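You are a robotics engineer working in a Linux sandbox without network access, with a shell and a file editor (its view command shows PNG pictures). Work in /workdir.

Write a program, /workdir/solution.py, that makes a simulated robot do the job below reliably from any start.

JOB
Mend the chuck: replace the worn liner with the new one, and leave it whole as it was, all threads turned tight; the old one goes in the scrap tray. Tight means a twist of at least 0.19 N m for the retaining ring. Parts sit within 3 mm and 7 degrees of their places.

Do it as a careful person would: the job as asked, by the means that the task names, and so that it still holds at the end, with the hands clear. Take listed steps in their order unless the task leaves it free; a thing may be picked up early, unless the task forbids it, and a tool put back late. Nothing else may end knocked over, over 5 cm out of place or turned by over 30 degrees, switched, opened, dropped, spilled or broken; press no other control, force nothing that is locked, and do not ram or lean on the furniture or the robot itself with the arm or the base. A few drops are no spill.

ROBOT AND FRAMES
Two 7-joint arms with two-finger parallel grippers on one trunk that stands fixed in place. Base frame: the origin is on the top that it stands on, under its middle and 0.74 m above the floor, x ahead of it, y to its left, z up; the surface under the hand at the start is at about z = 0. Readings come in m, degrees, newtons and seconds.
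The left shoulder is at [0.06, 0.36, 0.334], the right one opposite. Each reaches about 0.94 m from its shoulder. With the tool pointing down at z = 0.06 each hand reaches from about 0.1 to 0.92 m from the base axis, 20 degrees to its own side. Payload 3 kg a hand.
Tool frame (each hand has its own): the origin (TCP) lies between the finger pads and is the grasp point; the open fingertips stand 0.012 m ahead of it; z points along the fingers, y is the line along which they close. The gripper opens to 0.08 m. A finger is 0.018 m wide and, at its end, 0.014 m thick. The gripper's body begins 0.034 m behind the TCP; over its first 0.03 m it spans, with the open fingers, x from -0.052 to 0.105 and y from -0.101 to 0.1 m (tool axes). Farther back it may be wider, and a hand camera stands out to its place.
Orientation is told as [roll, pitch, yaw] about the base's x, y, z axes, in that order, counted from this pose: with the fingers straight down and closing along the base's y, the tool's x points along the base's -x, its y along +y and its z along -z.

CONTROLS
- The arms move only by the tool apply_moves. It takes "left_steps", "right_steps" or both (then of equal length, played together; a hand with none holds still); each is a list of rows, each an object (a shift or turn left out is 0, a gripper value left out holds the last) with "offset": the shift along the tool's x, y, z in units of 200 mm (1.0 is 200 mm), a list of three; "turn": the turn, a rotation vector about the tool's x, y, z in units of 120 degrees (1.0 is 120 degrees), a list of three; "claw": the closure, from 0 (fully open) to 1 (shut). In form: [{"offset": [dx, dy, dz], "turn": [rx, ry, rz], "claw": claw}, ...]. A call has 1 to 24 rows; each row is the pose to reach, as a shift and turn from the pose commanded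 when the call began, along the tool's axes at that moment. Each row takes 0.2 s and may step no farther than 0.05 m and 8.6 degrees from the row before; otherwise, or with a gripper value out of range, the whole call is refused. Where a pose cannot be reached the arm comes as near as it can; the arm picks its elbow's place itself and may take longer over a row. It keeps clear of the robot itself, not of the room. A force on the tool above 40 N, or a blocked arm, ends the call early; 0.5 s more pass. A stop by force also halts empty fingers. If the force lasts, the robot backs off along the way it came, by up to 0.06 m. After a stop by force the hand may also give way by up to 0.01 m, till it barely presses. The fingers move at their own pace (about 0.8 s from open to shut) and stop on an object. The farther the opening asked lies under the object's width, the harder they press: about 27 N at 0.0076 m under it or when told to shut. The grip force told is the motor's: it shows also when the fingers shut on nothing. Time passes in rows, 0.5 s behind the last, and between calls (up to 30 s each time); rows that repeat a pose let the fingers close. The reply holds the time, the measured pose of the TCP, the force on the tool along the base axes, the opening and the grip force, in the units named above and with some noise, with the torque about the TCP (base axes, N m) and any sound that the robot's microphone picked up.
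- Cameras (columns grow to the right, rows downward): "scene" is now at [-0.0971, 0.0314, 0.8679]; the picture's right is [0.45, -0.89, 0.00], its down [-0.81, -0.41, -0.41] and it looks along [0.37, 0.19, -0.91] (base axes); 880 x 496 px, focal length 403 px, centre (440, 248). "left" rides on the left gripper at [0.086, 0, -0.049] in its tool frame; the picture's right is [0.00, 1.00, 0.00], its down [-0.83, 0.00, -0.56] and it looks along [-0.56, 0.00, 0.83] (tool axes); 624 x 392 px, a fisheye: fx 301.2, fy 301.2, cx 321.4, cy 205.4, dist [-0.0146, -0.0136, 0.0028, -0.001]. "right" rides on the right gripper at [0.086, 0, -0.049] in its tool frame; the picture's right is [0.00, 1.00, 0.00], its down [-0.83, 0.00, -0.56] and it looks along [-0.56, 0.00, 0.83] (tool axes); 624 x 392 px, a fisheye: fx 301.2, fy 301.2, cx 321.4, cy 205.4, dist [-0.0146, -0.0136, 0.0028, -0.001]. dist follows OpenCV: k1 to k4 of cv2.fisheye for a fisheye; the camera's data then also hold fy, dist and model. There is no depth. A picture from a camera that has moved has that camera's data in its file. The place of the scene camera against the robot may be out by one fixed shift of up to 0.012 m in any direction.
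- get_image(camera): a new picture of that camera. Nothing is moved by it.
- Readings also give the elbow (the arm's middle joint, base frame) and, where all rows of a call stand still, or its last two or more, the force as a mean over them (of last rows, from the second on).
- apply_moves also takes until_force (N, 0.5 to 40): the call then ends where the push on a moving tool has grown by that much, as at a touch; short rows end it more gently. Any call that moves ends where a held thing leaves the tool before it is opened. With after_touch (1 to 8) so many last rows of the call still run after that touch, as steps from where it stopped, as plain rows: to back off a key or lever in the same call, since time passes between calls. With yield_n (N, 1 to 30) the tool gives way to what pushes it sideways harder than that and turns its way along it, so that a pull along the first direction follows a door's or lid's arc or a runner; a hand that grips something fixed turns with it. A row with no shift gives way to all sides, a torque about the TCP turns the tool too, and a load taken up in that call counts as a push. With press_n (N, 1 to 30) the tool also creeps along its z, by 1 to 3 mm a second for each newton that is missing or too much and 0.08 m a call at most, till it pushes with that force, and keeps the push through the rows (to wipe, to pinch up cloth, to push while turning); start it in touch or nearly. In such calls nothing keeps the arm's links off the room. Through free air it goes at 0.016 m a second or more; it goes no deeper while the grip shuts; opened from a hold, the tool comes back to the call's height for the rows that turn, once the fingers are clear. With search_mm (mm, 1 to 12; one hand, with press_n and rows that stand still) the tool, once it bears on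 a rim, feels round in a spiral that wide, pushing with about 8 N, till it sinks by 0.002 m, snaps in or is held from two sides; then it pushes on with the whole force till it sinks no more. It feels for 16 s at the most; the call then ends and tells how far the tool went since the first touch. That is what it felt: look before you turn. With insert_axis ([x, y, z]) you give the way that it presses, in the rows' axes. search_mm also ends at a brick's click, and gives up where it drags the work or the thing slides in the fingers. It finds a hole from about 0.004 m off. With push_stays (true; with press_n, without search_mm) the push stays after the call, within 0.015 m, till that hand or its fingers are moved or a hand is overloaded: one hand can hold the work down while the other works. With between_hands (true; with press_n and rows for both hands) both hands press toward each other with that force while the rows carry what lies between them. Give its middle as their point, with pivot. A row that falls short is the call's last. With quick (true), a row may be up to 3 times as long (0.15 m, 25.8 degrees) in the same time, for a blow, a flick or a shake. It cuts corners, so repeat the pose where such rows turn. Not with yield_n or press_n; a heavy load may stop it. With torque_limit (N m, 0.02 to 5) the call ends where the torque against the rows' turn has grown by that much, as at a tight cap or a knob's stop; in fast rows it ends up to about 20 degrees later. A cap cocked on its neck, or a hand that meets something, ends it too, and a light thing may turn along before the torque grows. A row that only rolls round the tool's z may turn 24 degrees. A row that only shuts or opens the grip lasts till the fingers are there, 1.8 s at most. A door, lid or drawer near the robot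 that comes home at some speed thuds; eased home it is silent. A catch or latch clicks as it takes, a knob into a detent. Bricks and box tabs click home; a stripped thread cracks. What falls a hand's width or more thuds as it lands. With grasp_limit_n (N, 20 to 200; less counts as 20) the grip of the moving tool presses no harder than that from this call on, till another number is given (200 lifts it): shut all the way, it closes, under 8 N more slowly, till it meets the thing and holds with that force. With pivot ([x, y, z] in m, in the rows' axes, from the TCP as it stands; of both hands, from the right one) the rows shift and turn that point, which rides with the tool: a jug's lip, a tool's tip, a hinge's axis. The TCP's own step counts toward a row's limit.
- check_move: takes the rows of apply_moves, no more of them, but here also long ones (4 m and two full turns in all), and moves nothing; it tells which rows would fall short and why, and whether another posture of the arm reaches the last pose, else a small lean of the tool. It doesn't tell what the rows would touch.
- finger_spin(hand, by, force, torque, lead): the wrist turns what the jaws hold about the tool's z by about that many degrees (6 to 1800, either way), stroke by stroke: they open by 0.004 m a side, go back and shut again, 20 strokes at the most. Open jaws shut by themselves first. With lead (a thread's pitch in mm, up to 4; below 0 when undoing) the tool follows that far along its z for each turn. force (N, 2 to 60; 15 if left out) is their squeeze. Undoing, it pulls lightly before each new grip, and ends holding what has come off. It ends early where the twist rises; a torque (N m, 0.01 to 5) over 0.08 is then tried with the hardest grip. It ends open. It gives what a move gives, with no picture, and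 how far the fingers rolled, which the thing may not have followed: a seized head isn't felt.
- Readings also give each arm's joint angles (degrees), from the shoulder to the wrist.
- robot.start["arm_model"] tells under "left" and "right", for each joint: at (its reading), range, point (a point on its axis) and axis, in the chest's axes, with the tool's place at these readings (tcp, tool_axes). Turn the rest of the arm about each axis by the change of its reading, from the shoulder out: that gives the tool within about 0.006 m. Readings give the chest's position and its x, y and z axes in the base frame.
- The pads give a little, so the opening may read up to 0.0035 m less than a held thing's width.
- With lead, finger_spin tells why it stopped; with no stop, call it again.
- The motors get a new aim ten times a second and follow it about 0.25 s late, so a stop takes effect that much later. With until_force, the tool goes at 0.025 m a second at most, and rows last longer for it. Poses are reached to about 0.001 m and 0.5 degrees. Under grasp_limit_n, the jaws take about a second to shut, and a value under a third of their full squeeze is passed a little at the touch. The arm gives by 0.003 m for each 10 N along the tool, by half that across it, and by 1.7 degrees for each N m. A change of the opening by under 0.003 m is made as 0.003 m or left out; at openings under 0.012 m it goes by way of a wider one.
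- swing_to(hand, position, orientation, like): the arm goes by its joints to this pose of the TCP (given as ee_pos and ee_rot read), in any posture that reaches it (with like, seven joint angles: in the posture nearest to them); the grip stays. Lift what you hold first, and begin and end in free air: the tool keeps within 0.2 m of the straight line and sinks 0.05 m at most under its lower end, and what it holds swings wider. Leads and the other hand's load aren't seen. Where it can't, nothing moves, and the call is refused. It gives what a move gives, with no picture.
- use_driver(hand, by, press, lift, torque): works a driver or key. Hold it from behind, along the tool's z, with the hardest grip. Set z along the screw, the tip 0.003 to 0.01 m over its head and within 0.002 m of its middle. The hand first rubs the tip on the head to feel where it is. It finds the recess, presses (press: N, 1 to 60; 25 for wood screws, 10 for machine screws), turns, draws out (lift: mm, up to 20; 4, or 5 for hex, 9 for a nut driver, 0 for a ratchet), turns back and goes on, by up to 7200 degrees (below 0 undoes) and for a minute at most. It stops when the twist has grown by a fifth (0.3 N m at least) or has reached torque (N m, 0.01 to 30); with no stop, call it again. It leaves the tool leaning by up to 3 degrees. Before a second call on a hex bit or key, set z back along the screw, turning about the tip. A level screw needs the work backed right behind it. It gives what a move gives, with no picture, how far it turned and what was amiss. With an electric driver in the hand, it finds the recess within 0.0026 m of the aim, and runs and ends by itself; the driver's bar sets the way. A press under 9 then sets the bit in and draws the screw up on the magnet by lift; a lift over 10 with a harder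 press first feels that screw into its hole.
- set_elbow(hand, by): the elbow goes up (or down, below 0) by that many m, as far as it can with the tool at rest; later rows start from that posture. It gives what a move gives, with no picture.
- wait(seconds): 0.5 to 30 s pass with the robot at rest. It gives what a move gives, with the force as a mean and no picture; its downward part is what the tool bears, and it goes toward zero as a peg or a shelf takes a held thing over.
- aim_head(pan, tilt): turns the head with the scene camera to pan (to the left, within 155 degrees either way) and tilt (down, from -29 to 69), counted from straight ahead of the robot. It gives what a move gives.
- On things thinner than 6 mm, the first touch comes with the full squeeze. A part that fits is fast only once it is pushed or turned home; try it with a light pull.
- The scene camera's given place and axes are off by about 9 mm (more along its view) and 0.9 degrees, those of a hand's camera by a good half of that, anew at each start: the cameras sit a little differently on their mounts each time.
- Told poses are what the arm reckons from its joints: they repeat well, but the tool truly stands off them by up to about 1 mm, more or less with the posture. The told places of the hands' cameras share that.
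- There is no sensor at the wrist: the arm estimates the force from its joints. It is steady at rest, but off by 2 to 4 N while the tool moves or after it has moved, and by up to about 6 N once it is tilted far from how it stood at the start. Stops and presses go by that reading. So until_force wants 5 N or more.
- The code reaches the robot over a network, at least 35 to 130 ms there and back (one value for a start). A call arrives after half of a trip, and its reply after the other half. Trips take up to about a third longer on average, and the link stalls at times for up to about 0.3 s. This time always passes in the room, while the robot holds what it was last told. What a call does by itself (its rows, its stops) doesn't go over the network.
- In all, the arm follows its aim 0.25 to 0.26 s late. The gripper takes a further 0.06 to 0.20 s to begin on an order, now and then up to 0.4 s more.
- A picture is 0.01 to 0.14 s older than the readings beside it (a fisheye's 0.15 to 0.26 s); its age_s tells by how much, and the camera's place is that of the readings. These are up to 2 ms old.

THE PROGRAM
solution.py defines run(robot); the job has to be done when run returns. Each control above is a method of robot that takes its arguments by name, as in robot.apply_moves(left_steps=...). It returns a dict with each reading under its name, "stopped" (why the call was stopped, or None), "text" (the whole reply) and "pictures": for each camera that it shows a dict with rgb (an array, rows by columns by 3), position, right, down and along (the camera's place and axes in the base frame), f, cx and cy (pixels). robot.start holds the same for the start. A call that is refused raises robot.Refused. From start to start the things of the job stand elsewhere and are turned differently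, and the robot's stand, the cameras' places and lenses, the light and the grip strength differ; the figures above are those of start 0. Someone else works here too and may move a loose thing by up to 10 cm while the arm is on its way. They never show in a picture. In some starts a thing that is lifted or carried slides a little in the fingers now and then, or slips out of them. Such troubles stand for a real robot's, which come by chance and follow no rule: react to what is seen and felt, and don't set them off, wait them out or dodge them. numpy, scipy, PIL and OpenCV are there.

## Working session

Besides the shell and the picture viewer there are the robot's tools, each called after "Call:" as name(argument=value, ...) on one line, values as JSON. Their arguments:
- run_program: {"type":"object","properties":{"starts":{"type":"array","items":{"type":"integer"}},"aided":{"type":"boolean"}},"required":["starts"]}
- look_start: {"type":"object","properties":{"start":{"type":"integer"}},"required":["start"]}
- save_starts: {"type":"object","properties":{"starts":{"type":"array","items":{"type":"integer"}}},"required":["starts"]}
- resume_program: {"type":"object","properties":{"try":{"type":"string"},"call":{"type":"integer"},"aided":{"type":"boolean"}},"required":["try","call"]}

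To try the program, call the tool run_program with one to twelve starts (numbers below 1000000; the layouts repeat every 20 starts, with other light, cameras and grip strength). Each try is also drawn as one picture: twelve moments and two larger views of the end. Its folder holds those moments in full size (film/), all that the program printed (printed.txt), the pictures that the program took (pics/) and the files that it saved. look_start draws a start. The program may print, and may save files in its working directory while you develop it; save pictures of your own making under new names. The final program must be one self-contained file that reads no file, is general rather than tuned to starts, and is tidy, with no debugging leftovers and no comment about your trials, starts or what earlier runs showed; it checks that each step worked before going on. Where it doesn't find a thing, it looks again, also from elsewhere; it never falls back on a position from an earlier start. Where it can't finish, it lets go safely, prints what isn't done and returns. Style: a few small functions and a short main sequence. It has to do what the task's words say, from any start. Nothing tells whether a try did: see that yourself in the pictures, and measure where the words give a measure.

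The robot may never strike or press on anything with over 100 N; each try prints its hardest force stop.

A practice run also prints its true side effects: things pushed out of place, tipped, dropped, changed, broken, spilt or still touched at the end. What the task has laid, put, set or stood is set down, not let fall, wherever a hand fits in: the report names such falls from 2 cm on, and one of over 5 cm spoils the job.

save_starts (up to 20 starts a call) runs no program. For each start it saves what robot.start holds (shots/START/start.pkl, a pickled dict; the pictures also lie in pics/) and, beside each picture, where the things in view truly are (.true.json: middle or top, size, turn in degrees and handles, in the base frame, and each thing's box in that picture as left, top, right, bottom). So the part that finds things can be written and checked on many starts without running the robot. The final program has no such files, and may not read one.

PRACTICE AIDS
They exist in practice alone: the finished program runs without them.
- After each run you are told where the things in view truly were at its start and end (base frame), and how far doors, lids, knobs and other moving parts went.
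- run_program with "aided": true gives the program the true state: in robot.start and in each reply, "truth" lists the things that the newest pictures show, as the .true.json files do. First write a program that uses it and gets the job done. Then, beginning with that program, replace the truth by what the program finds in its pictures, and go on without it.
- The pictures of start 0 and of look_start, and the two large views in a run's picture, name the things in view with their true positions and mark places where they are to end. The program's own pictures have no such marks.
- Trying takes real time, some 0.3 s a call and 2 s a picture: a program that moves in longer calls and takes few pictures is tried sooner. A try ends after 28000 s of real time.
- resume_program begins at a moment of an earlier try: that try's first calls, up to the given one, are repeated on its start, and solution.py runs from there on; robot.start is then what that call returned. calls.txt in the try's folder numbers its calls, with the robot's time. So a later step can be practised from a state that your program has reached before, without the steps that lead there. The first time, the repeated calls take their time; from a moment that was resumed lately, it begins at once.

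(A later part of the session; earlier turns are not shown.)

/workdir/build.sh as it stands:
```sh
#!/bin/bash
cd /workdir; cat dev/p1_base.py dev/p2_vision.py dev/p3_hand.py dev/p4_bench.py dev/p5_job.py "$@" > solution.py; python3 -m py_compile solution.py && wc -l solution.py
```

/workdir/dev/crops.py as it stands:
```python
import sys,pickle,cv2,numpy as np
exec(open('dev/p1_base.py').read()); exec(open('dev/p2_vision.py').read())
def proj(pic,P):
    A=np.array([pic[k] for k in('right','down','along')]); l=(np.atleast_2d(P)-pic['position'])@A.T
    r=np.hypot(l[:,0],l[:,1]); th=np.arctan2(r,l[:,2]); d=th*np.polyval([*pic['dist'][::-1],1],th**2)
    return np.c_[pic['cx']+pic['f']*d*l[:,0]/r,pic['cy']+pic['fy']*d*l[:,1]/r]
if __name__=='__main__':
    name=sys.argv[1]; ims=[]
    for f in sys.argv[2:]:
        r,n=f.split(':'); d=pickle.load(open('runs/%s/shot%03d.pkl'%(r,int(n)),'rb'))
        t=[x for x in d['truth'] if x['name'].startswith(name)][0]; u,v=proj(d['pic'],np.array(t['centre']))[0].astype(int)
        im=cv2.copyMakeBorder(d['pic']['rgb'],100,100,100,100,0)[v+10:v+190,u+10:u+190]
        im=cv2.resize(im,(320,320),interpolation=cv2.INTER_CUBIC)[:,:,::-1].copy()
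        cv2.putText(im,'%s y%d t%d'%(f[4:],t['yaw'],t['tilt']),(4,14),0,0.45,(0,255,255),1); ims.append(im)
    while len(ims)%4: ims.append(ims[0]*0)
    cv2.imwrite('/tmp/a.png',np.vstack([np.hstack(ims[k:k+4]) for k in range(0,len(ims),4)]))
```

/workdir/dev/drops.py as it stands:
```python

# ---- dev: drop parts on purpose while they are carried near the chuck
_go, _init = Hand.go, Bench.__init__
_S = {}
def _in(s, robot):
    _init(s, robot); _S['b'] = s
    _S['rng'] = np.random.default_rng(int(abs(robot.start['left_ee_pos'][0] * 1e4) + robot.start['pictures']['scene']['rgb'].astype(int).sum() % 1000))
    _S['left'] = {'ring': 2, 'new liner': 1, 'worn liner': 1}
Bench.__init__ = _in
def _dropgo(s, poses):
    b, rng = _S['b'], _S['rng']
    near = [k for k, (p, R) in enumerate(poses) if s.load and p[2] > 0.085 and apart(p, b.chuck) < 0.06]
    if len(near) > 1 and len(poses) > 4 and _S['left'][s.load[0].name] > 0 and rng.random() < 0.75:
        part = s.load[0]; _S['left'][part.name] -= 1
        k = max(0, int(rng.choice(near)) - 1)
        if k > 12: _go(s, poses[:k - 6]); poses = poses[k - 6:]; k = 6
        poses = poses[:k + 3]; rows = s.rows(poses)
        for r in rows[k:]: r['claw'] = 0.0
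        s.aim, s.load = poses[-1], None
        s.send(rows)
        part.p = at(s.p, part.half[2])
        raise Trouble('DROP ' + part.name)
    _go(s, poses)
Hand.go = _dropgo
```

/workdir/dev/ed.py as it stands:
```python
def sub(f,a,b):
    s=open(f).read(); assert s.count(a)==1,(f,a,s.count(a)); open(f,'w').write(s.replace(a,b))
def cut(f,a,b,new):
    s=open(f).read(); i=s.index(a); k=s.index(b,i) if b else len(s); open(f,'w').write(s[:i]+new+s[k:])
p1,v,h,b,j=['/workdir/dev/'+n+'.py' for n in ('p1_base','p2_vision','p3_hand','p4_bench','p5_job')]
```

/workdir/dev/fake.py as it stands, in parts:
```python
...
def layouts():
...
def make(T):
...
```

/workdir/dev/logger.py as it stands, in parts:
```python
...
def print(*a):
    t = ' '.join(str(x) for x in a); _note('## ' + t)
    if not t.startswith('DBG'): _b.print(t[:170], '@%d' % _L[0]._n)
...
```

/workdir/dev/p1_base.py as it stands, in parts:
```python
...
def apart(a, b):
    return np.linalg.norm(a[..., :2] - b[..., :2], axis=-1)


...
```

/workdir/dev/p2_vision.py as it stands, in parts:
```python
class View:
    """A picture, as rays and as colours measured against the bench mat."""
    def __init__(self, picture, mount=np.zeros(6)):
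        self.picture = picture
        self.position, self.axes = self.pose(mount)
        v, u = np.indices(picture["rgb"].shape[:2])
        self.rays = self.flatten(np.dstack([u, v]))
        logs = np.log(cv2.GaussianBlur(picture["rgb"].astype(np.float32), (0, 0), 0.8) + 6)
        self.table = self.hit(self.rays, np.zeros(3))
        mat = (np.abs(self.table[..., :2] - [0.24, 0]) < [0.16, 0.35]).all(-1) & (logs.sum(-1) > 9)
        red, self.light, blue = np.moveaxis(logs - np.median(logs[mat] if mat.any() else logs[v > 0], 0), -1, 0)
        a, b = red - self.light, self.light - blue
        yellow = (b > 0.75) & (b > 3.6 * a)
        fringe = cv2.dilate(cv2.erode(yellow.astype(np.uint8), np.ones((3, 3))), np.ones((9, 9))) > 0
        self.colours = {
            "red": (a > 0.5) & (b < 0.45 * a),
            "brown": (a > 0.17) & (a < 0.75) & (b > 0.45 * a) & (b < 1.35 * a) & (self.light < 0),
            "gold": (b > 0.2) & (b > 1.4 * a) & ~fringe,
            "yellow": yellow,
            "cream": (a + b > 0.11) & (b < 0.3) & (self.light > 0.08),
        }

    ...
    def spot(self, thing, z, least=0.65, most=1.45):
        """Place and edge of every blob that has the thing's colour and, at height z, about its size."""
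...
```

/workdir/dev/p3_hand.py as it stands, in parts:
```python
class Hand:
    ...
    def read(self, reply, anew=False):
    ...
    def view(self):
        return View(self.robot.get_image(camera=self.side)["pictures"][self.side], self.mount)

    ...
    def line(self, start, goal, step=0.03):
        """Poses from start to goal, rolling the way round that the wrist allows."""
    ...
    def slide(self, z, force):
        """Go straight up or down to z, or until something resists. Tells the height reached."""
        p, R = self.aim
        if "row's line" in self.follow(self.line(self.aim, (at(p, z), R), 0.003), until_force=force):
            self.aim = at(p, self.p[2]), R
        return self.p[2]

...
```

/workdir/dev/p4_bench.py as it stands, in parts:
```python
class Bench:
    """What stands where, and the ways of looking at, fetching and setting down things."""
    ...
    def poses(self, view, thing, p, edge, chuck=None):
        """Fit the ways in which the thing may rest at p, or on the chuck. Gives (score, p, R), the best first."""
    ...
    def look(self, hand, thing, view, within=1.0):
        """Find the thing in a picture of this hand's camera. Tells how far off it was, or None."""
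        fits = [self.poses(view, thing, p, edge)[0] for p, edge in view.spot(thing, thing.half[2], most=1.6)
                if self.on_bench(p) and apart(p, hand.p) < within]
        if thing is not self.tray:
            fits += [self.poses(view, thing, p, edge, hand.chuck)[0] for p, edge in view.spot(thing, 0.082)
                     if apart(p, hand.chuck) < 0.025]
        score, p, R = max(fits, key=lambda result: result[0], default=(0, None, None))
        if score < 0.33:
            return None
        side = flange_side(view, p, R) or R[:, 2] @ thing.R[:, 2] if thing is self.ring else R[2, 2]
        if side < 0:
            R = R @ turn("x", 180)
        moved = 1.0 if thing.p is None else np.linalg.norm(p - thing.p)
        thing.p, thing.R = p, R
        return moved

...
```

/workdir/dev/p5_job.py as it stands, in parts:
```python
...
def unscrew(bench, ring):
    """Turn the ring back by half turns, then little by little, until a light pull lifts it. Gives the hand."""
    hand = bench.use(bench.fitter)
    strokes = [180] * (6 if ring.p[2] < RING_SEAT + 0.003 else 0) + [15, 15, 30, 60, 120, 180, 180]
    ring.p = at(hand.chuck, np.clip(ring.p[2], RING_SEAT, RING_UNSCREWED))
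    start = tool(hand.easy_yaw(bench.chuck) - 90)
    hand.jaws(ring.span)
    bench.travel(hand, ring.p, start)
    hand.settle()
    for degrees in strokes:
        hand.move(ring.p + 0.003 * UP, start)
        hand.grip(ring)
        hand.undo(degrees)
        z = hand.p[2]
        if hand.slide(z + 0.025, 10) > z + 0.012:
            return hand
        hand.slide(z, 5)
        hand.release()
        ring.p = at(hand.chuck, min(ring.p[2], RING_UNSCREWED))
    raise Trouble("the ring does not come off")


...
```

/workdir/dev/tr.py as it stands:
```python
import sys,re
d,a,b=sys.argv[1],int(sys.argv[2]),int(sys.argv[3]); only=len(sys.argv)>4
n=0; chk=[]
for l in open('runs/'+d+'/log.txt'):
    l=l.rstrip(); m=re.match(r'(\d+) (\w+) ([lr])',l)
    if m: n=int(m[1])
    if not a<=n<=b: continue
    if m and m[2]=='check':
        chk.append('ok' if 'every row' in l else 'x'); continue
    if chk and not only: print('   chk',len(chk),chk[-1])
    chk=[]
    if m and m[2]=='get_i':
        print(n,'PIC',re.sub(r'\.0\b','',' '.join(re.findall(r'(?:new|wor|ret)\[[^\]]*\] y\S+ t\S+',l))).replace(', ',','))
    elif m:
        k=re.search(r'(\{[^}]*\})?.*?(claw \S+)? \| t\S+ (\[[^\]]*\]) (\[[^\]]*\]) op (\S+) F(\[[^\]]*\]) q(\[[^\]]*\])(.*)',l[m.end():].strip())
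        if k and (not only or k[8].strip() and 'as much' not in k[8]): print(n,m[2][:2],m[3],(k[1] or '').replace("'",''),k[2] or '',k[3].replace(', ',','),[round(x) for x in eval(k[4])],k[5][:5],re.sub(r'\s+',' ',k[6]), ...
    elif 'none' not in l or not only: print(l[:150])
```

```bash
cd /workdir; python3 dev/tr.py 034_start110 66 112 | cut -c1-165 | grep -v "chk 1 ok\|none"; python3 dev/tr.py 034_start114 86 100 | cut -c1-165 | grep -v "chk 1 ok"; grep -c "LOOK scrap tray" runs/03[14]*/log.txt | tr '\n' ' ' | sed 's/runs.//g;s/.log.txt//g'
```

```text
66 ap l   [0.3297,-0.1401,0.0836] [0, 0, 163] 0.075 [ 1 -1 0] [ 41 28 20 123 -17 32 -123] 
67 ap l  claw 1.00 [0.3297,-0.14,0.0832] [0, 0, 163] 0.055 [ 1 -1 0] [ 41 28 20 123 -17 32 -123] 
68 ap l   [0.3306,-0.1401,0.0843] [0, 0, -16] 0.055 [ 4 -2 0] [ 77 27 -14 123 12 31 37] 
69 ap l {until_force: 10}  [0.3306,-0.1401,0.0843] [0, 0, -16] 0.055 [ 2 -1 0] [ 77 27 -14 123 12 31 37]  STOP 3 (left hand): F changed by as much as was asked
70 ap l {until_force: 5}  [0.3306,-0.1401,0.0843] [0, 0, -17] 0.055 [ 6 -4 -1] [ 76 27 -14 123 12 31 37] 
71 ap l  claw 0.05 [0.3293,-0.1399,0.0842] [0, 0, -17] 0.075 [2 1 0] [ 76 27 -14 123 13 31 36] 
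72 ap l   [0.3297,-0.1397,0.0845] [0, 0, -173] 0.075 [1 0 0] [ 44 28 16 123 -14 31 -102] 
73 ap l   [0.3291,-0.1401,0.0849] [0, 0, 163] 0.075 [1 0 0] [ 41 28 20 123 -18 31 -123] 
74 ap l  claw 1.00 [0.3292,-0.1399,0.085] [0, 0, 163] 0.055 [1 0 0] [ 41 28 20 123 -18 32 -123] 
75 ap l   [0.3306,-0.1402,0.086] [0, 0, -17] 0.055 [ 2 -2 0] [ 76 27 -14 123 13 31 36] 
76 ap l {until_force: 10}  [0.3305,-0.1397,0.0904] [-1, 0, -17] 0.055 [ 1 -1 0] [ 76 26 -14 123 12 31 36]  STOP 4 (left hand): F changed by as much as was asked
77 ap l {until_force: 5}  [0.3306,-0.1402,0.0862] [0, 0, -17] 0.055 [0 1 2] [ 76 27 -14 123 12 31 36]  STOP 2 (left hand): F changed by as much as was asked
78 ap l  claw 0.05 [0.3292,-0.1401,0.086] [0, 0, -17] 0.075 [ 1 -1 0] [ 76 27 -14 123 12 31 36] 
79 ap l   [0.3298,-0.1398,0.0852] [0, 0, -173] 0.075 [ 2 -1 0] [ 44 28 17 123 -14 32 -102] 
80 ap l   [0.3294,-0.1402,0.0857] [0, 0, 163] 0.075 [1 0 0] [ 41 28 20 123 -17 32 -123] 
81 ap l  claw 1.00 [0.3295,-0.1401,0.0857] [0, 0, 164] 0.055 [1 0 0] [ 41 28 20 123 -17 32 -123] 
82 ap l   [0.328,-0.1401,0.0859] [0, 0, 176] 0.055 [-2 1 0] [ 43 28 18 123 -16 32 -112] 
83 ap l {until_force: 10}  [0.3281,-0.14,0.0859] [0, 0, 176] 0.055 [ 1 -1 -1] [ 43 28 18 123 -16 32 -111]  STOP 3 (left hand): F changed by as much as was asked
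84 ap l {until_force: 5}  [0.3281,-0.14,0.0859] [0, 0, 176] 0.055 [ 1 0 -1] [ 43 28 18 123 -16 32 -111] 
85 ap l  claw 0.05 [0.3282,-0.14,0.0858] [0, 0, 176] 0.075 [ 1 0 -1] [ 43 28 18 123 -16 32 -111] 
86 ap l   [0.3283,-0.1402,0.0851] [0, 0, 161] 0.075 [1 0 0] [ 40 28 21 123 -19 32 -124] 
87 ap l  claw 1.00 [0.3285,-0.1397,0.0854] [0, 0, 161] 0.055 [2 0 0] [ 40 28 21 123 -19 32 -124] 
88 ap l   [0.3289,-0.14,0.0854] [0, 0, 174] 0.055 [4 0 2] [ 42 28 19 123 -17 32 -113] 
89 ap l {until_force: 10}  [0.3288,-0.14,0.0855] [0, 0, 174] 0.055 [1 0 1] [ 42 28 19 123 -17 32 -113]  STOP 3 (left hand): F changed by as much as was asked
90 ap l {until_force: 5}  [0.3288,-0.14,0.0855] [0, 0, 174] 0.055 [0 0 0] [ 42 28 19 123 -17 32 -113] 
91 ap l  claw 0.05 [0.3288,-0.14,0.0854] [0, 0, 174] 0.076 [ 1 -1 0] [ 42 28 19 123 -17 32 -113] 
92 ap l   [0.329,-0.1401,0.0857] [0, 0, 159] 0.076 [0 0 0] [ 39 28 22 123 -20 32 -126] 
93 ap l  claw 1.00 [0.329,-0.1398,0.0856] [0, 0, 159] 0.055 [0 0 0] [ 39 28 22 123 -20 32 -126] 
94 ap l   [0.3269,-0.1399,0.0858] [0, 0, 177] 0.055 [ 1 -1 0] [ 42 28 19 123 -17 32 -110]  STOP 10 (left hand): F passed its limit at 40 N (the readings are from aft
95 ap l {until_force: 10}  [0.3269,-0.1399,0.0858] [0, 0, 177] 0.055 [1 0 0] [ 42 28 19 123 -17 32 -110]  STOP 3 (left hand): F changed by as much as was asked
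96 ap l {until_force: 5}  [0.3269,-0.1399,0.0858] [0, 0, 177] 0.055 [ 1 0 -1] [ 42 28 19 123 -17 32 -110] 
97 ap l  claw 0.05 [0.3269,-0.1399,0.0858] [0, 0, 177] 0.075 [ 1 0 -1] [ 42 28 19 123 -17 32 -110] 
98 ap l   [0.3294,-0.14,0.0854] [0, 0, 163] 0.075 [ 1 -1 0] [ 39 28 22 123 -20 32 -122] 
99 ap l  claw 1.00 [0.3296,-0.1398,0.0856] [0, 0, 163] 0.055 [1 0 1] [ 39 28 22 123 -20 32 -122] 
100 ap l   [0.3289,-0.14,0.0859] [0, 0, -178] 0.056 [ 1 -2 0] [ 42 28 19 123 -17 32 -104]  STOP 6 (left hand): F passed its limit at 40 N (the readings are from afte
101 ap l {until_force: 10}  [0.3289,-0.1399,0.0858] [0, 0, -178] 0.056 [1 0 0] [ 42 28 19 123 -17 32 -104]  STOP 3 (left hand): F changed by as much as was asked
102 ap l {until_force: 5}  [0.329,-0.14,0.0858] [0, 0, -178] 0.056 [1 1 0] [ 42 28 19 123 -17 32 -104] 
103 ap l  claw 0.05 [0.329,-0.14,0.0857] [0, 0, -178] 0.076 [0 1 0] [ 42 28 19 123 -17 32 -104] 
104 ap l   [0.3295,-0.1401,0.0858] [0, 0, 163] 0.076 [1 1 0] [ 38 28 23 123 -20 32 -121] 
105 ap l  claw 1.00 [0.3295,-0.1401,0.0857] [0, 0, 163] 0.055 [ 1 -1 -2] [ 38 28 23 122 -20 32 -121] 
106 ap l   [0.33,-0.1401,0.0855] [0, 0, -77] 0.055 [1 0 0] [ 61 26 1 123 -1 31 -14] 
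107 ap l {until_force: 10}  [0.3295,-0.14,0.1106] [0, 0, -77] 0.055 [ 1 0 -3] [ 60 23 1 124 -1 33 -15] 
109 ap l   [0.2295,-0.037,0.0589] [0, 0, -90] 0.055 [ 0 -1 -2] [ 62 16 4 149 -5 15 -19] 
110 PIC new[0.416,-0.13,0.013] y-176 t0 ret[0.229,-0.037,0.056] y19 t0 wor[0.33,-0.14,0.073] y-90 t0
112 ap l   [0.2296,-0.0371,0.0589] [0, 0, -90] 0.055 [ 0 -1 -2] [ 62 16 4 149 -5 15 -19] 
86 ap r   [0.3297,0.0103,0.0857] [0, 0, 24] 0.055 [2 1 2] [ 58 14 -4 145 2 21 29] 
87 ap r {until_force: 10}  [0.3298,0.0106,0.1107] [0, 0, 24] 0.055 [-1 0 -1] [ 58 10 -4 145 1 25 30] 
89 ap r   [0.4129,-0.112,0.0598] [0, 0, 0] 0.055 [ 0 1 -1] [ 46 16 -9 149 9 15 28] 
90 PIC new[0.271,-0.155,0.013] y140 t0 ret[0.413,-0.112,0.057] y-101 t0 wor[0.33,0.01,0.073] y-90 t0
   LOOK new liner none
   LOOK scrap tray none
92 ap r   [0.4129,-0.1119,0.0599] [0, 0, 0] 0.055 [ 0 1 -1] [ 46 16 -9 149 9 15 28] 
93 ap r {until_force: 5}  [0.4134,-0.1127,0.0179] [0, 0, 0] 0.055 [1 1 0] [ 42 24 -5 147 12 10 26]  STOP 16 (right hand): F changed by as much as was asked
94 ap r  claw 0.05 [0.4132,-0.1118,0.018] [0, 0, 0] 0.076 [3 2 2] [ 43 24 -5 147 12 10 26] 
95 ap r   [0.3595,0.0601,0.2462] [0, 0, 99] 0.076 [2 0 2] [ 41 1 13 131 -1 48 -44] 
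96 ap r   [0.3602,0.0616,0.3282] [0, 0, 99] 0.076 [ 0 -1 3] [ 41 -5 13 124 1 60 -46] 
100 ap l   [0.4136,-0.1132,0.1202] [0, 0, -98] 0.080 [ 0 1 -1] [ 52 25 1 118 0 37 -44] 
031_start100:5 031_start101:5 031_start102:3 031_start103:4 031_start104:3 031_start105:5 031_start106:3 031_start107:5 031_start108:3 031_start109:3 034_start110:3 034_start111:2 034_start112:3 034_start113:3 034_start114:5 034_start115:4 034_start116:3 034_start117:4 034_start118:5 034_start119:3 
```

```bash
cd /workdir; for d in runs/03[014]_start*; do echo -n "${d#runs/}: "; grep -B1 "until_force': 10}" $d/log.txt | grep -v "^--" | sed -E 's/.*\| t[0-9]+ \[([-0-9.]+), ([-0-9.]+), ([-0-9.]+)\].*/\3/' | paste - - | awk '{printf "%.1f ", ($2-$1)*1000}'; echo; done
```

```text
030_start10: 0.0 0.0 0.0 0.0 0.0 25.1 -0.1 25.2 0.0 0.0 0.0 25.2 
030_start13: 0.0 0.0 0.0 0.0 0.0 24.8 
030_start14: 0.0 0.0 0.0 0.0 0.0 0.0 24.7 25.7 -0.1 25.2 
030_start17: 0.0 0.0 0.0 0.0 0.0 25.6 -0.2 24.9 
030_start7: 0.0 0.0 0.0 0.0 0.0 25.0 
030_start9: 0.0 0.0 0.0 0.0 0.0 25.0 
031_start100: 0.0 0.0 0.0 0.0 0.0 25.3 
031_start101: 0.0 0.0 0.0 0.0 0.0 24.8 
031_start102: 0.0 0.0 0.0 0.0 0.0 0.0 24.7 
031_start103: 0.0 0.0 0.0 0.0 0.0 0.0 24.7 
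031_start104: 0.0 0.0 0.0 0.0 0.0 0.0 24.5 
031_start105: 0.0 0.0 0.0 0.0 0.0 25.4 
031_start106: 0.0 0.0 0.0 0.0 0.0 25.3 
031_start107: 0.0 0.0 0.0 0.0 0.0 24.5 
031_start108: 0.0 0.0 0.0 0.0 0.1 0.0 24.8 
031_start109: 0.0 0.0 0.0 0.0 0.0 25.0 
034_start110: 0.0 0.0 0.0 0.0 0.0 4.4 0.0 0.1 0.0 -0.1 25.1 
034_start111: 0.0 0.0 0.1 0.0 0.0 0.0 24.8 
034_start112: 0.0 0.0 0.0 0.0 0.1 25.4 
034_start113: 0.0 0.0 0.0 0.0 0.0 24.9 
034_start114: 0.0 0.0 0.0 0.0 0.0 0.0 25.0 
034_start115: 0.0 0.0 0.0 0.0 0.1 0.0 25.1 
034_start116: 0.0 0.0 0.0 0.0 0.0 0.0 24.8 
034_start117: 0.0 0.0 0.0 0.0 0.0 25.1 
034_start118: 0.0 0.0 0.0 0.0 0.0 24.6 
034_start119: 0.0 0.0 0.0 0.0 0.0 25.0 
```

```bash
cd /workdir; python3 - <<'E'
import pickle,cv2,numpy as np,re,glob
ims=[]
for d in sorted(glob.glob('runs/03[14]_start*')):
    L=open(d+'/log.txt').read().split('\n'); n=None
    for i,l in enumerate(L):
        m=re.match(r'(\d+) get_i',l)
        if m: n=int(m[1]); w=re.search(r'wor\[([^\]]*)\]',l)
        if 'LOOK scrap tray none' in l and w and 0.04<eval(w[1])[2]<0.07 and len(ims)<6:
            p=pickle.load(open(d+'/shot%03d.pkl'%n,'rb')); im=p['pic']['rgb'][:,:,::-1].copy(); cv2.putText(im,d[9:]+':%d'%n,(5,20),0,0.6,(0,255,255),1); ims.append(cv2.resize(im,None,fx=0.68,fy=0.68))
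while len(ims)%3: ims.append(ims[0]*0)
cv2.imwrite('/tmp/a.png',np.vstack([np.hstack(ims[k:k+3]) for k in range(0,len(ims),3)]))
E
```

```text
(no output)
```

View /tmp/a.png

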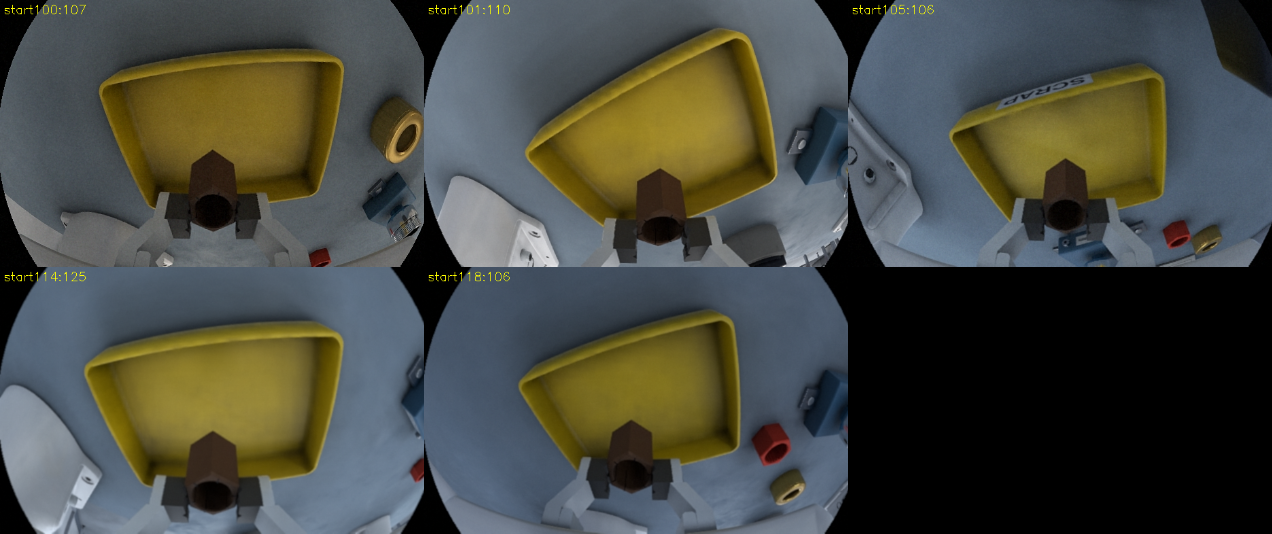

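```bash
cd /workdir; cat > /tmp/t.py <<'E'
import sys; sys.argv=['x']
exec(open('/workdir/dev/fake.py').read().split("if __name__")[0])
L=layouts()
for d in sorted(glob.glob('runs/03[14]_start*')):
    n=None; k=int(d.split('start')[1])%20; out=[]
    for l in open(d+'/log.txt').read().split('\n'):
        m=re.match(r'(\d+) get_i',l)
        if m: n=int(m[1]); w=re.search(r'wor\[([^\]]*)\]',l)
        if 'LOOK scrap tray' in l and w and np.hypot(*(np.array(eval(w[1]))-L[k]['scrap tray']['centre'])[:2])<0.03:
            s=pickle.load(open(d+'/shot%03d.pkl'%n,'rb')); b=make(L[k]); view=View(s['pic'],s['mount'][s['cam']]); t=b.tray; true=t.p.copy()
            r=[]
            for p,edge in view.spot(t,0.014,0.3,3):
                sc,q,R=b.poses(view,t,p,edge)[0]
                size=[x for x in np.arange(0.3,3,0.05) if not any(np.allclose(p,pp) for pp,_ in view.spot(t,0.014,x,3))][0]
                r.append('%.2f/%.0fmm/s%.2f'%(sc,1000*apart(q,true),size))
            out.append('z%.0f '%(s['last'][s['cam']+'_ee_pos'][2]*1000)+' '.join(r))
    print(d[9:],' | '.join(out))
E
python3 /tmp/t.py
```

```text
start100 z73 0.38/121mm/s0.35 0.30/34mm/s0.65 | z120 0.79/4mm/s1.25 | z72 0.44/3mm/s1.20 | z120 0.69/4mm/s1.25
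start101 z72 0.31/2mm/s1.20 | z120 0.76/3mm/s1.25 | z73 0.49/2mm/s1.15 | z120 0.66/3mm/s1.20
start102 z73 0.45/2mm/s1.20 | z120 0.73/3mm/s1.25
start103 z72 0.47/4mm/s1.20 | z73 0.47/3mm/s1.20 | z120 0.88/3mm/s1.20
start104 z72 0.57/2mm/s1.20 | z120 0.81/3mm/s1.20
start105 z73 0.29/3mm/s1.20 | z120 0.39/2mm/s1.20 | z73 0.45/1mm/s1.25 | z120 0.77/2mm/s1.20
start106 z73 0.46/2mm/s1.20 | z120 0.67/4mm/s1.25
start107 z73 0.61/1mm/s1.20 | z120 0.81/3mm/s1.20 | z65  | z77 0.48/3mm/s0.95 | z69 
start108 z73 0.52/3mm/s1.20 | z119 0.88/5mm/s1.20
start109 z71 0.46/2mm/s1.20 | z120 0.86/2mm/s1.25
start110 z72 0.42/2mm/s1.20 | z121 0.63/4mm/s1.25
start111 z120 0.68/3mm/s1.25
start112 z72 0.33/2mm/s1.20 | z120 0.75/4mm/s1.20
start113 z73 0.52/3mm/s1.20 | z120 0.88/4mm/s1.20
start114 z73 0.28/3mm/s1.25 | z121 0.74/3mm/s1.20 | z73 0.38/2mm/s1.20 | z120 0.81/3mm/s1.25
start115 z74 0.48/1mm/s1.20 | z73 0.46/1mm/s1.20 | z120 0.73/3mm/s1.20
start116 z73 0.53/2mm/s1.20 | z120 0.69/2mm/s1.25
start117 z73 0.50/4mm/s1.25 | z120 0.83/4mm/s1.20 | z64 
start118 z72 0.39/46mm/s0.35 0.27/30mm/s0.65 | z120 0.77/2mm/s1.25 | z72 0.22/18mm/s0.65 0.36/0mm/s0.90 | z120 0.65/2mm/s1.25
start119 z73 0.38/2mm/s1.20 | z121 0.79/2mm/s1.25
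```

```bash
cd /workdir; cat > dev/reg.py <<'E'
# regression of Bench.look on logged shots: python3 dev/reg.py RUNGLOB
import sys; G=sys.argv[1]
exec(open('/workdir/dev/fake.py').read().split("if __name__")[0])
L=layouts(); KEY={'ring':'retaining ring','new':'new liner','worn':'worn liner','scrap':'scrap tray'}
def job(d):
    k=int(d.split('start')[1])%20; out=[]; b=make(L[k]); cal={}; side=None
    for l in open(d+'/log.txt').read().split('\n'):
        m=re.match(r'(\d+) get_i',l)
        if m: n=int(m[1]); s=None
        m=re.match(r'\s+LOOK (\w+)',l)
        if not m: continue
        if s is None: s=pickle.load(open(d+'/shot%03d.pkl'%n,'rb')); view=View(s['pic'],s['mount'][s['cam']])
        t=dict(ring=b.ring,new=b.new,worn=b.worn,scrap=b.tray)[m[1]]; h=b.hands[s['cam']=='right']; h.p=np.array(s['last'][s['cam']+'_ee_pos'])
        T=[x for x in s['truth'] if x['name']==KEY[m[1]] and x.get('centre')]
        true=np.array((T[0] if T else L[k][KEY[m[1]]])['centre']); near=apart(true,h.p)<0.06
        if t is not b.tray and not T: near=False
        keep=t.p; r=b.look(h,t,view,0.12)
        e=None if r is None else np.linalg.norm(t.p-true)*1000
        if t is b.tray: t.p=keep
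        lean=None if r is None or not T or t is b.tray else abs(t.lean()-T[0]['tilt']) if t is b.ring else abs(min(t.lean(),180-t.lean())-min(T[0]['tilt'],180-T[0]['tilt']))
        if near or e is not None: out.append((d.split('/')[-1],n,m[1],e,lean))
    return out
from multiprocessing import Pool
R=sum(Pool().map(job,sorted(glob.glob('runs/'+G))),[])
for name in KEY:
    e=[r[3] for r in R if r[2]==name and r[3] is not None]; print(name,len(e),np.percentile(e,[50,90,100]).round(1))
print([(r[0],r[1],r[2],r[3] and round(r[3]),r[4] and round(r[4])) for r in R if r[3] is None or r[3]>6 or (r[4] or 0)>20])
E
time python3 dev/reg.py '03[14]_start*'; python3 - <<'E'
exec(open('/workdir/dev/ed.py').read())
sub(v,'''        mat = (np.abs(self.table[..., :2] - [0.24, 0]) < [0.16, 0.35]).all(-1) & (logs.sum(-1) > 9)
''','''        mat = (np.abs(self.table[..., :2] - [0.24, 0]) < [0.16, 0.35]).all(-1)
        mat &= (logs.sum(-1) > 9) & (logs[..., 0] - logs[..., 2] < 0.5)
''')
sub(b,"if score < 0.33:","if score < (0.2 if thing is self.tray else 0.33):")
E
python3 dev/reg.py '03[14]_start*'
```

```text
ring 91 [1.  1.6 5.2]
new 55 [1.2 2.8 5.4]
worn 20 [1.2 2.7 9.3]
scrap 46 [2.6 4.  4.5]
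[('031_start100', 107, 'scrap', None, None), ('031_start101', 110, 'scrap', None, None), ('031_start103', 130, 'worn', 4, 90), ('031_start104', 86, 'new', 5, 90), ('031_start105', 106, 'scrap', None, None), ('031_start108', 127, 'worn', 9, 6), ('034_start114', 125, 'scrap', None, None), ('034_start118', 106, 'scrap', None, None)]
ring 91 [1.  1.7 5.2]
new 55 [1.2 2.8 5.6]
worn 20 [1.3 2.  4.1]
scrap 50 [2.8 4.1 4.5]
[('031_start104', 86, 'new', 5, 90), ('031_start105', 106, 'scrap', None, None), ('034_start119', 120, 'worn', 4, 90)]
real	0m27.897s
user	0m49.423s
sys	0m0.933s
```

```bash
cd /workdir; python3 - <<'E'
exec(open('/workdir/dev/ed.py').read())
sub(j,"        if hand.slide(z + 0.025, 10) > z + 0.012:\n","        if hand.slide(z + 0.025, 10) > z + 0.0025 and hand.slide(z + 0.025, 18) > z + 0.012:\n")
E
./build.sh dev/logger.py dev/drops.py
```

```text
907 solution.py
```

Call:
run_program(starts=[17,121,123,125,120,132,138,139], aided=true)

```text
start 17: the program ran to its end; ended at 512 s after 310 calls; force stops 0; side effects: none; picture: runs/035_start17/film.png
truly, at the start (base frame, m): new liner middle [0.133, -0.25, 0.013], turned -10.0 degrees; retaining ring middle [0.23, 0.01, 0.077], turned -90.0 degrees; worn liner middle [0.23, 0.01, 0.073], turned -90.0 degrees; scrap tray top [0.221, 0.216, 0.004], turned -102.0 degrees; leaflet middle [0.479, -0.013, 0.133], turned -70.0 degrees; waiting bin middle [0.54, 0.56, 0.038], turned -87.0 degrees
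truly, at the end (base frame, m): new liner middle [0.23, 0.01, 0.073], turned -30.0 degrees; retaining ring middle [0.23, 0.01, 0.077], turned 17.0 degrees; worn liner middle [0.225, 0.215, 0.017], turned -90.0 degrees; scrap tray top [0.221, 0.217, 0.004], turned -102.0 degrees
take_ring_off: DROP ring @79
take_ring_off: DROP ring @99
fit_new_liner: DROP new liner @243
the chuck is mended @310

start 121: the program ran to its end; ended at 462 s after 241 calls; force stops 0; side effects: none; picture: runs/035_start121/film.png
truly, at the start (base frame, m): new liner middle [0.231, -0.244, 0.013], turned 7.0 degrees; retaining ring middle [0.18, -0.04, 0.077], turned -90.0 degrees; worn liner middle [0.18, -0.04, 0.073], turned -90.0 degrees; scrap tray top [0.177, 0.135, 0.004], turned -61.0 degrees; leaflet middle [0.448, 0.053, 0.133], turned -91.0 degrees; scrap tray middle [0.177, 0.135, 0.014], turned -61.0 degrees; serviced bin middle [0.482, -0.58, 0.038], turned -92.0 degrees
truly, at the end (base frame, m): new liner middle [0.18, -0.04, 0.073], turned 30.0 degrees; retaining ring middle [0.18, -0.04, 0.077], turned -86.0 degrees; worn liner middle [0.184, 0.146, 0.017], turned -92.0 degrees; scrap tray top [0.177, 0.135, 0.004], turned -61.0 degrees
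scrap_worn_liner: DROP worn liner @110
fit_new_liner: DROP new liner @155
the chuck is mended @241

start 123: the program ran to its end; ended at 582 s after 318 calls; force stops 0; side effects: none; picture: runs/035_start123/film.png
truly, at the start (base frame, m): new liner middle [0.184, -0.154, 0.013], turned -124.0 degrees; retaining ring middle [0.28, -0.09, 0.077], turned -90.0 degrees; worn liner middle [0.28, -0.09, 0.073], turned -90.0 degrees; scrap tray top [0.194, 0.07, 0.004], turned -95.0 degrees; leaflet middle [0.571, -0.133, 0.133], turned -85.0 degrees; serviced bin middle [0.582, -0.63, 0.038], turned -92.0 degrees
truly, at the end (base frame, m): new liner middle [0.23, -0.081, 0.017], turned -93.0 degrees; retaining ring middle [0.345, -0.21, 0.015], turned -64.0 degrees; worn liner middle [0.198, 0.068, 0.017], turned -61.0 degrees; scrap tray top [0.194, 0.07, 0.004], turned -95.0 degrees
take_ring_off: DROP ring @79
scrap_worn_liner: DROP worn liner @130
scrap_worn_liner: the worn liner is stuck @148
lift: the worn liner is stuck @149
fit_new_liner: DROP new liner @198
fit_new_liner: neither hand can get at the new liner @219
fit_new_liner: neither hand can get at the new liner @243
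fit_new_liner: neither hand can get at the new liner @267
fit_new_liner: neither hand can get at the new liner @291
fit_new_liner: neither hand can get at the new liner @315
not done: fit_new_liner, screw_ring_on @318

start 125: the program ran to its end; ended at 505 s after 283 calls; force stops 1, the hardest at 40 N; side effects: none; picture: runs/035_start125/film.png
truly, at the start (base frame, m): new liner middle [0.326, -0.04, 0.013], turned 93.0 degrees; retaining ring middle [0.28, -0.14, 0.077], turned -90.0 degrees; worn liner middle [0.28, -0.14, 0.073], turned -90.0 degrees; scrap tray top [0.13, -0.102, 0.004], turned -103.0 degrees; leaflet middle [0.526, -0.237, 0.133], turned -109.0 degrees
truly, at the end (base frame, m): new liner middle [0.28, -0.14, 0.073], turned 89.0 degrees; retaining ring middle [0.28, -0.14, 0.077], turned -47.0 degrees; worn liner middle [0.12, -0.087, 0.017], turned -162.0 degrees; scrap tray top [0.13, -0.102, 0.004], turned -103.0 degrees
take_ring_off: DROP ring @79
take_ring_off: DROP ring @99
scrap_worn_liner: DROP worn liner @146
fit_new_liner: DROP new liner @184
the chuck is mended @283

start 120: the program ran to its end; ended at 585 s after 322 calls; force stops 1, the hardest at 40 N; side effects: none; picture: runs/035_start120/film.png
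truly, at the start (base frame, m): new liner middle [0.175, 0.049, 0.013], turned 94.0 degrees; retaining ring middle [0.33, 0.06, 0.077], turned -90.0 degrees; worn liner middle [0.33, 0.06, 0.073], turned -90.0 degrees; scrap tray top [0.304, 0.319, 0.004], turned -53.0 degrees; leaflet middle [0.555, 0.04, 0.133], turned -97.0 degrees; waiting bin middle [0.64, 0.61, 0.038], turned -87.0 degrees; scrap tray middle [0.304, 0.319, 0.014], turned -53.0 degrees
truly, at the end (base frame, m): new liner middle [0.33, 0.06, 0.073], turned 90.0 degrees; retaining ring middle [0.33, 0.06, 0.077], turned 20.0 degrees; worn liner middle [0.304, 0.317, 0.017], turned -150.0 degrees; scrap tray top [0.304, 0.319, 0.004], turned -53.0 degrees
take_ring_off: DROP ring @79
scrap_worn_liner: DROP worn liner @102
fit_new_liner: DROP new liner @140
screw_ring_on: DROP ring @260
the chuck is mended @322

start 132: the program ran to its end; ended at 580 s after 313 calls; force stops 0; side effects: none; picture: runs/035_start132/film.png
truly, at the start (base frame, m): new liner middle [0.29, -0.138, 0.013], turned -110.0 degrees; retaining ring middle [0.33, 0.11, 0.077], turned -90.0 degrees; worn liner middle [0.33, 0.11, 0.073], turned -90.0 degrees; scrap tray top [0.238, 0.217, 0.004], turned -72.0 degrees; leaflet middle [0.575, 0.129, 0.133], turned -85.0 degrees; waiting bin middle [0.64, 0.66, 0.038], turned -87.0 degrees; scrap tray middle [0.238, 0.217, 0.014], turned -72.0 degrees
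truly, at the end (base frame, m): new liner middle [0.33, 0.11, 0.073], turned -91.0 degrees; retaining ring middle [0.33, 0.11, 0.077], turned 59.0 degrees; worn liner middle [0.236, 0.217, 0.017], turned -30.0 degrees; scrap tray top [0.238, 0.217, 0.004], turned -72.0 degrees
take_ring_off: DROP ring @79
scrap_worn_liner: DROP worn liner @124
screw_ring_on: DROP ring @196
the chuck is mended @313

start 138: the program ran to its end; ended at 660 s after 370 calls; force stops 1, the hardest at 40 N; side effects: none; picture: runs/035_start138/film.png
truly, at the start (base frame, m): new liner middle [0.281, 0.149, 0.013], turned 7.0 degrees; retaining ring middle [0.33, 0.06, 0.077], turned -90.0 degrees; worn liner middle [0.33, 0.06, 0.073], turned -90.0 degrees; scrap tray top [0.322, 0.281, 0.004], turned -72.0 degrees; leaflet middle [0.584, -0.074, 0.133], turned -83.0 degrees; waiting bin middle [0.64, 0.61, 0.038], turned -87.0 degrees; scrap tray middle [0.322, 0.281, 0.014], turned -72.0 degrees
truly, at the end (base frame, m): new liner middle [0.33, 0.06, 0.073], turned 150.0 degrees; retaining ring middle [0.33, 0.06, 0.077], turned -11.0 degrees; worn liner middle [0.325, 0.28, 0.017], turned -29.0 degrees; scrap tray top [0.322, 0.282, 0.004], turned -72.0 degrees
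take_ring_off: DROP ring @79
scrap_worn_liner: DROP worn liner @102
fit_new_liner: DROP new liner @140
screw_ring_on: DROP ring @281
the chuck is mended @370

start 139: the program ran to its end; ended at 479 s after 249 calls; force stops 0; side effects: none; picture: runs/035_start139/film.png
truly, at the start (base frame, m): new liner middle [0.215, -0.297, 0.013], turned 53.0 degrees; retaining ring middle [0.28, -0.09, 0.077], turned -90.0 degrees; worn liner middle [0.28, -0.09, 0.073], turned -90.0 degrees; scrap tray top [0.155, 0.015, 0.004], turned -104.0 degrees; leaflet middle [0.521, -0.054, 0.133], turned -99.0 degrees; serviced bin middle [0.582, -0.63, 0.038], turned -92.0 degrees
truly, at the end (base frame, m): new liner middle [0.28, -0.09, 0.073], turned 90.0 degrees; retaining ring middle [0.28, -0.09, 0.077], turned 14.0 degrees; worn liner middle [0.162, 0.022, 0.017], turned -123.0 degrees; scrap tray top [0.155, 0.015, 0.004], turned -104.0 degrees
take_ring_off: DROP ring @79
take_ring_off: DROP ring @99
fit_new_liner: DROP new liner @184
the chuck is mended @249
```

```bash
cd /workdir; python3 dev/tr.py 035_start123 196 222 | cut -c1-170 | grep -v "none"; python3 dev/crops.py new 035_start123:202 035_start123:223; for s in 125 120 138; do n=$(grep "passed its limit" runs/035_start$s/log.txt | cut -d' ' -f1); python3 dev/tr.py 035_start$s $((n-1)) $((n)) | cut -c1-170; done
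```

```text
196 ap l  claw 1.00 [0.1825,-0.1544,0.0233] [0, 0, 26] 0.023 [ 0 0 -1] [ 89 31 -10 129 16 20 91] 
197 ap l {until_force: 15}  [0.1825,-0.1544,0.0434] [0, 0, 26] 0.023 [ 0 0 -3] [ 90 28 -12 130 14 22 92] 
198 ap l  claw 0.00 [0.2791,-0.0895,0.1086] [0, 0, 0] 0.079 [ 0 1 -1] [ 77 15 -12 138 8 28 58] 
## fit_new_liner: DROP new liner
199 ap l  claw 0.03 [0.2788,-0.0896,0.1085] [0, 0, 0] 0.079 [ 0 1 -1] [ 77 15 -12 138 8 28 59] 
   chk 1 ok
201 ap l   [0.2786,-0.0891,0.1503] [0, 0, -109] 0.079 [ 0 -1 -2] [ 59 9 5 138 -2 33 -44] 
202 PIC new[0.23,-0.081,0.017] y-93 t90 ret[0.345,-0.21,0.015] y-64 t0 wor[0.198,0.068,0.017] y-61 t0
   LOOK new liner [ 0.2294 -0.0801  0.017 ] yaw175.1 lean90 moved 50.7
   chk 1 ok
204 ap l   [0.2798,-0.0893,0.1502] [0, 0, -109] 0.079 [-1 0 -1] [ 59 9 5 138 -2 33 -44] 
205 ap l   [0.3099,-0.139,0.3306] [0, 0, -108] 0.079 [ 0 1 -2] [ 56 2 7 117 0 61 -45] 
   chk 1 ok
209 ap r   [0.2804,-0.0895,0.1503] [0, 0, 96] 0.058 [ 2 1 -1] [ 49 -13 2 165 1 27 -46] 
210 ap r   [0.3099,-0.0398,0.3303] [0, 0, 97] 0.058 [1 1 1] [ 51 -25 1 144 0 60 -45] 
   chk 1 ok
214 ap l   [0.2801,-0.0901,0.1499] [0, 0, -109] 0.079 [1 0 0] [ 52 10 12 137 -4 33 -42] 
215 ap l   [0.3105,-0.1391,0.3301] [0, 0, -108] 0.079 [ 1 0 -3] [ 50 2 14 116 0 62 -45] 
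   chk 1 ok
219 ap r   [0.2796,-0.09,0.1498] [0, 0, 96] 0.058 [1 1 0] [ 49 -13 2 166 1 27 -45] 
## fit_new_liner: neither hand can get at the new liner
220 ap r  claw 0.03 [0.2796,-0.09,0.1497] [0, 0, 96] 0.077 [1 1 0] [ 49 -13 2 166 1 27 -45] 
221 ap r   [0.309,-0.0397,0.3301] [0, 0, 97] 0.077 [ 2 1 -2] [ 51 -25 1 144 1 60 -45] 
   chk 1 ok
79 ap l  claw 0.00 [0.2972,-0.1142,0.1149] [-1, 0, -18] 0.079 [1 0 2] [ 78 18 -14 132 9 30 39]  STOP 3 (left hand): F passed its limit at 40 N (the readings are from afte
## take_ring_off: DROP ring
299 ap l   [0.3299,0.0605,0.1137] [0, 0, -93] 0.055 [-1 -1 -4] [ 31 2 17 156 -1 22 -44] 
300 ap l {until_force: 5}  [0.3301,0.0602,0.0859] [0, 0, -93] 0.055 [-1 -2 -3] [ 32 8 15 155 -7 17 -40]  STOP 11 (left hand): F passed its limit at 40 N (the readings are
112 ap r {until_force: 9}  [0.333,0.0565,0.098] [0, 0, 111] 0.058 [ 1 -1 0] [ 45 17 11 138 -7 26 -49] 
113 ap r  claw 1.00 [0.3324,0.0558,0.0986] [0, 0, 111] 0.022 [ 0 -1 1] [ 45 16 11 138 -7 26 -49]  STOP 1 (right hand): F passed its limit at 40 N (the readings are from aTraceback (most recent call last):
  File "/workdir/dev/crops.py", line 10, in <module>
    r,n=f.split(':'); d=pickle.load(open('runs/%s/shot%03d.pkl'%(r,int(n)),'rb'))
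                                    ~~~~^^^^^^^^^^^^^^^^^^^^^^^^^^^^^^^^^^^^^^^^
FileNotFoundError: [Errno 2] No such file or directory: 'runs/035_start123/shot223.pkl'
```

View /tmp/a.png

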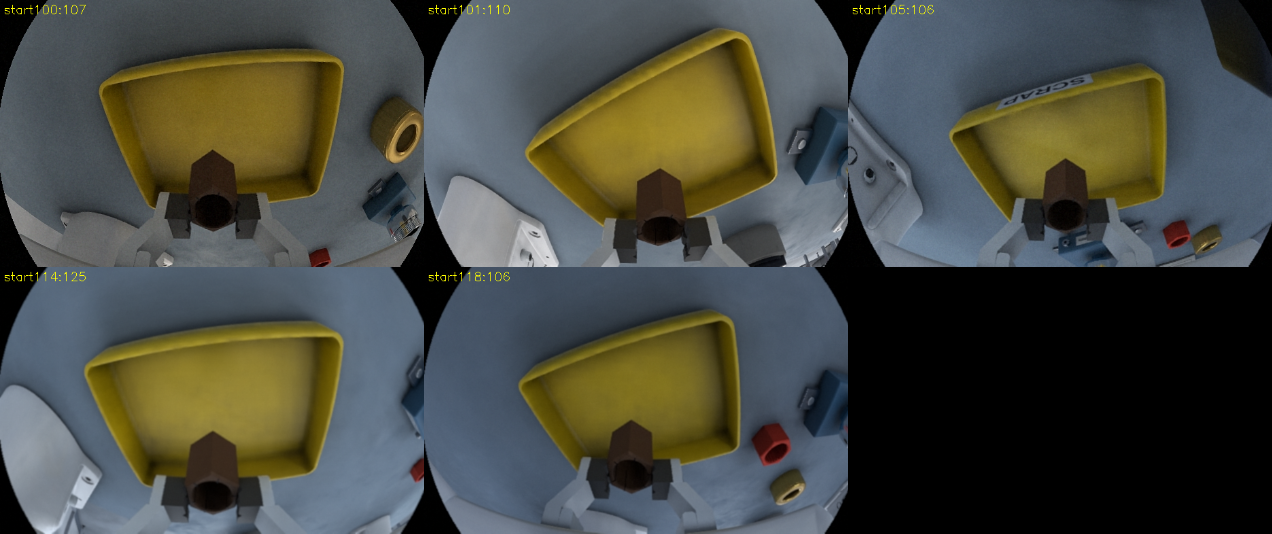

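```bash
cd /workdir; cat > /tmp/t.py <<'E'
import sys; sys.argv=['x']
exec(open('/workdir/dev/crops.py').read().split("if __name__")[0])
ims=[]
for f,z in (('035_start123/shot202',0.03),('035_start123/shot202',0.004),('035_start123/shot031',0.03)):
    s=pickle.load(open('runs/%s.pkl'%f,'rb')); c=np.array([0.28,-0.09,z])
    g=np.stack(np.meshgrid(np.arange(420),np.arange(420)),-1).reshape(-1,2)
    P=c+np.c_[(210-g[:,1])*0.0004,(210-g[:,0])*0.0004,0*g[:,0]]
    uv=proj(s['pic'],P).reshape(420,420,2).astype(np.float32)
    im=cv2.remap(s['pic']['rgb'][:,:,::-1].copy(),uv[...,0],uv[...,1],cv2.INTER_CUBIC)
    for k in range(-200,201,25):
        cv2.line(im,(210+k,0),(210+k,8 if k%50 else 420),(0,255,255),1); cv2.line(im,(0,210+k),(8 if k%50 else 420,210+k),(0,255,255),1)
    ims.append(im)
cv2.imwrite('/tmp/a.png',np.hstack(ims))
E
python3 /tmp/t.py
```

```text
(no output)
```

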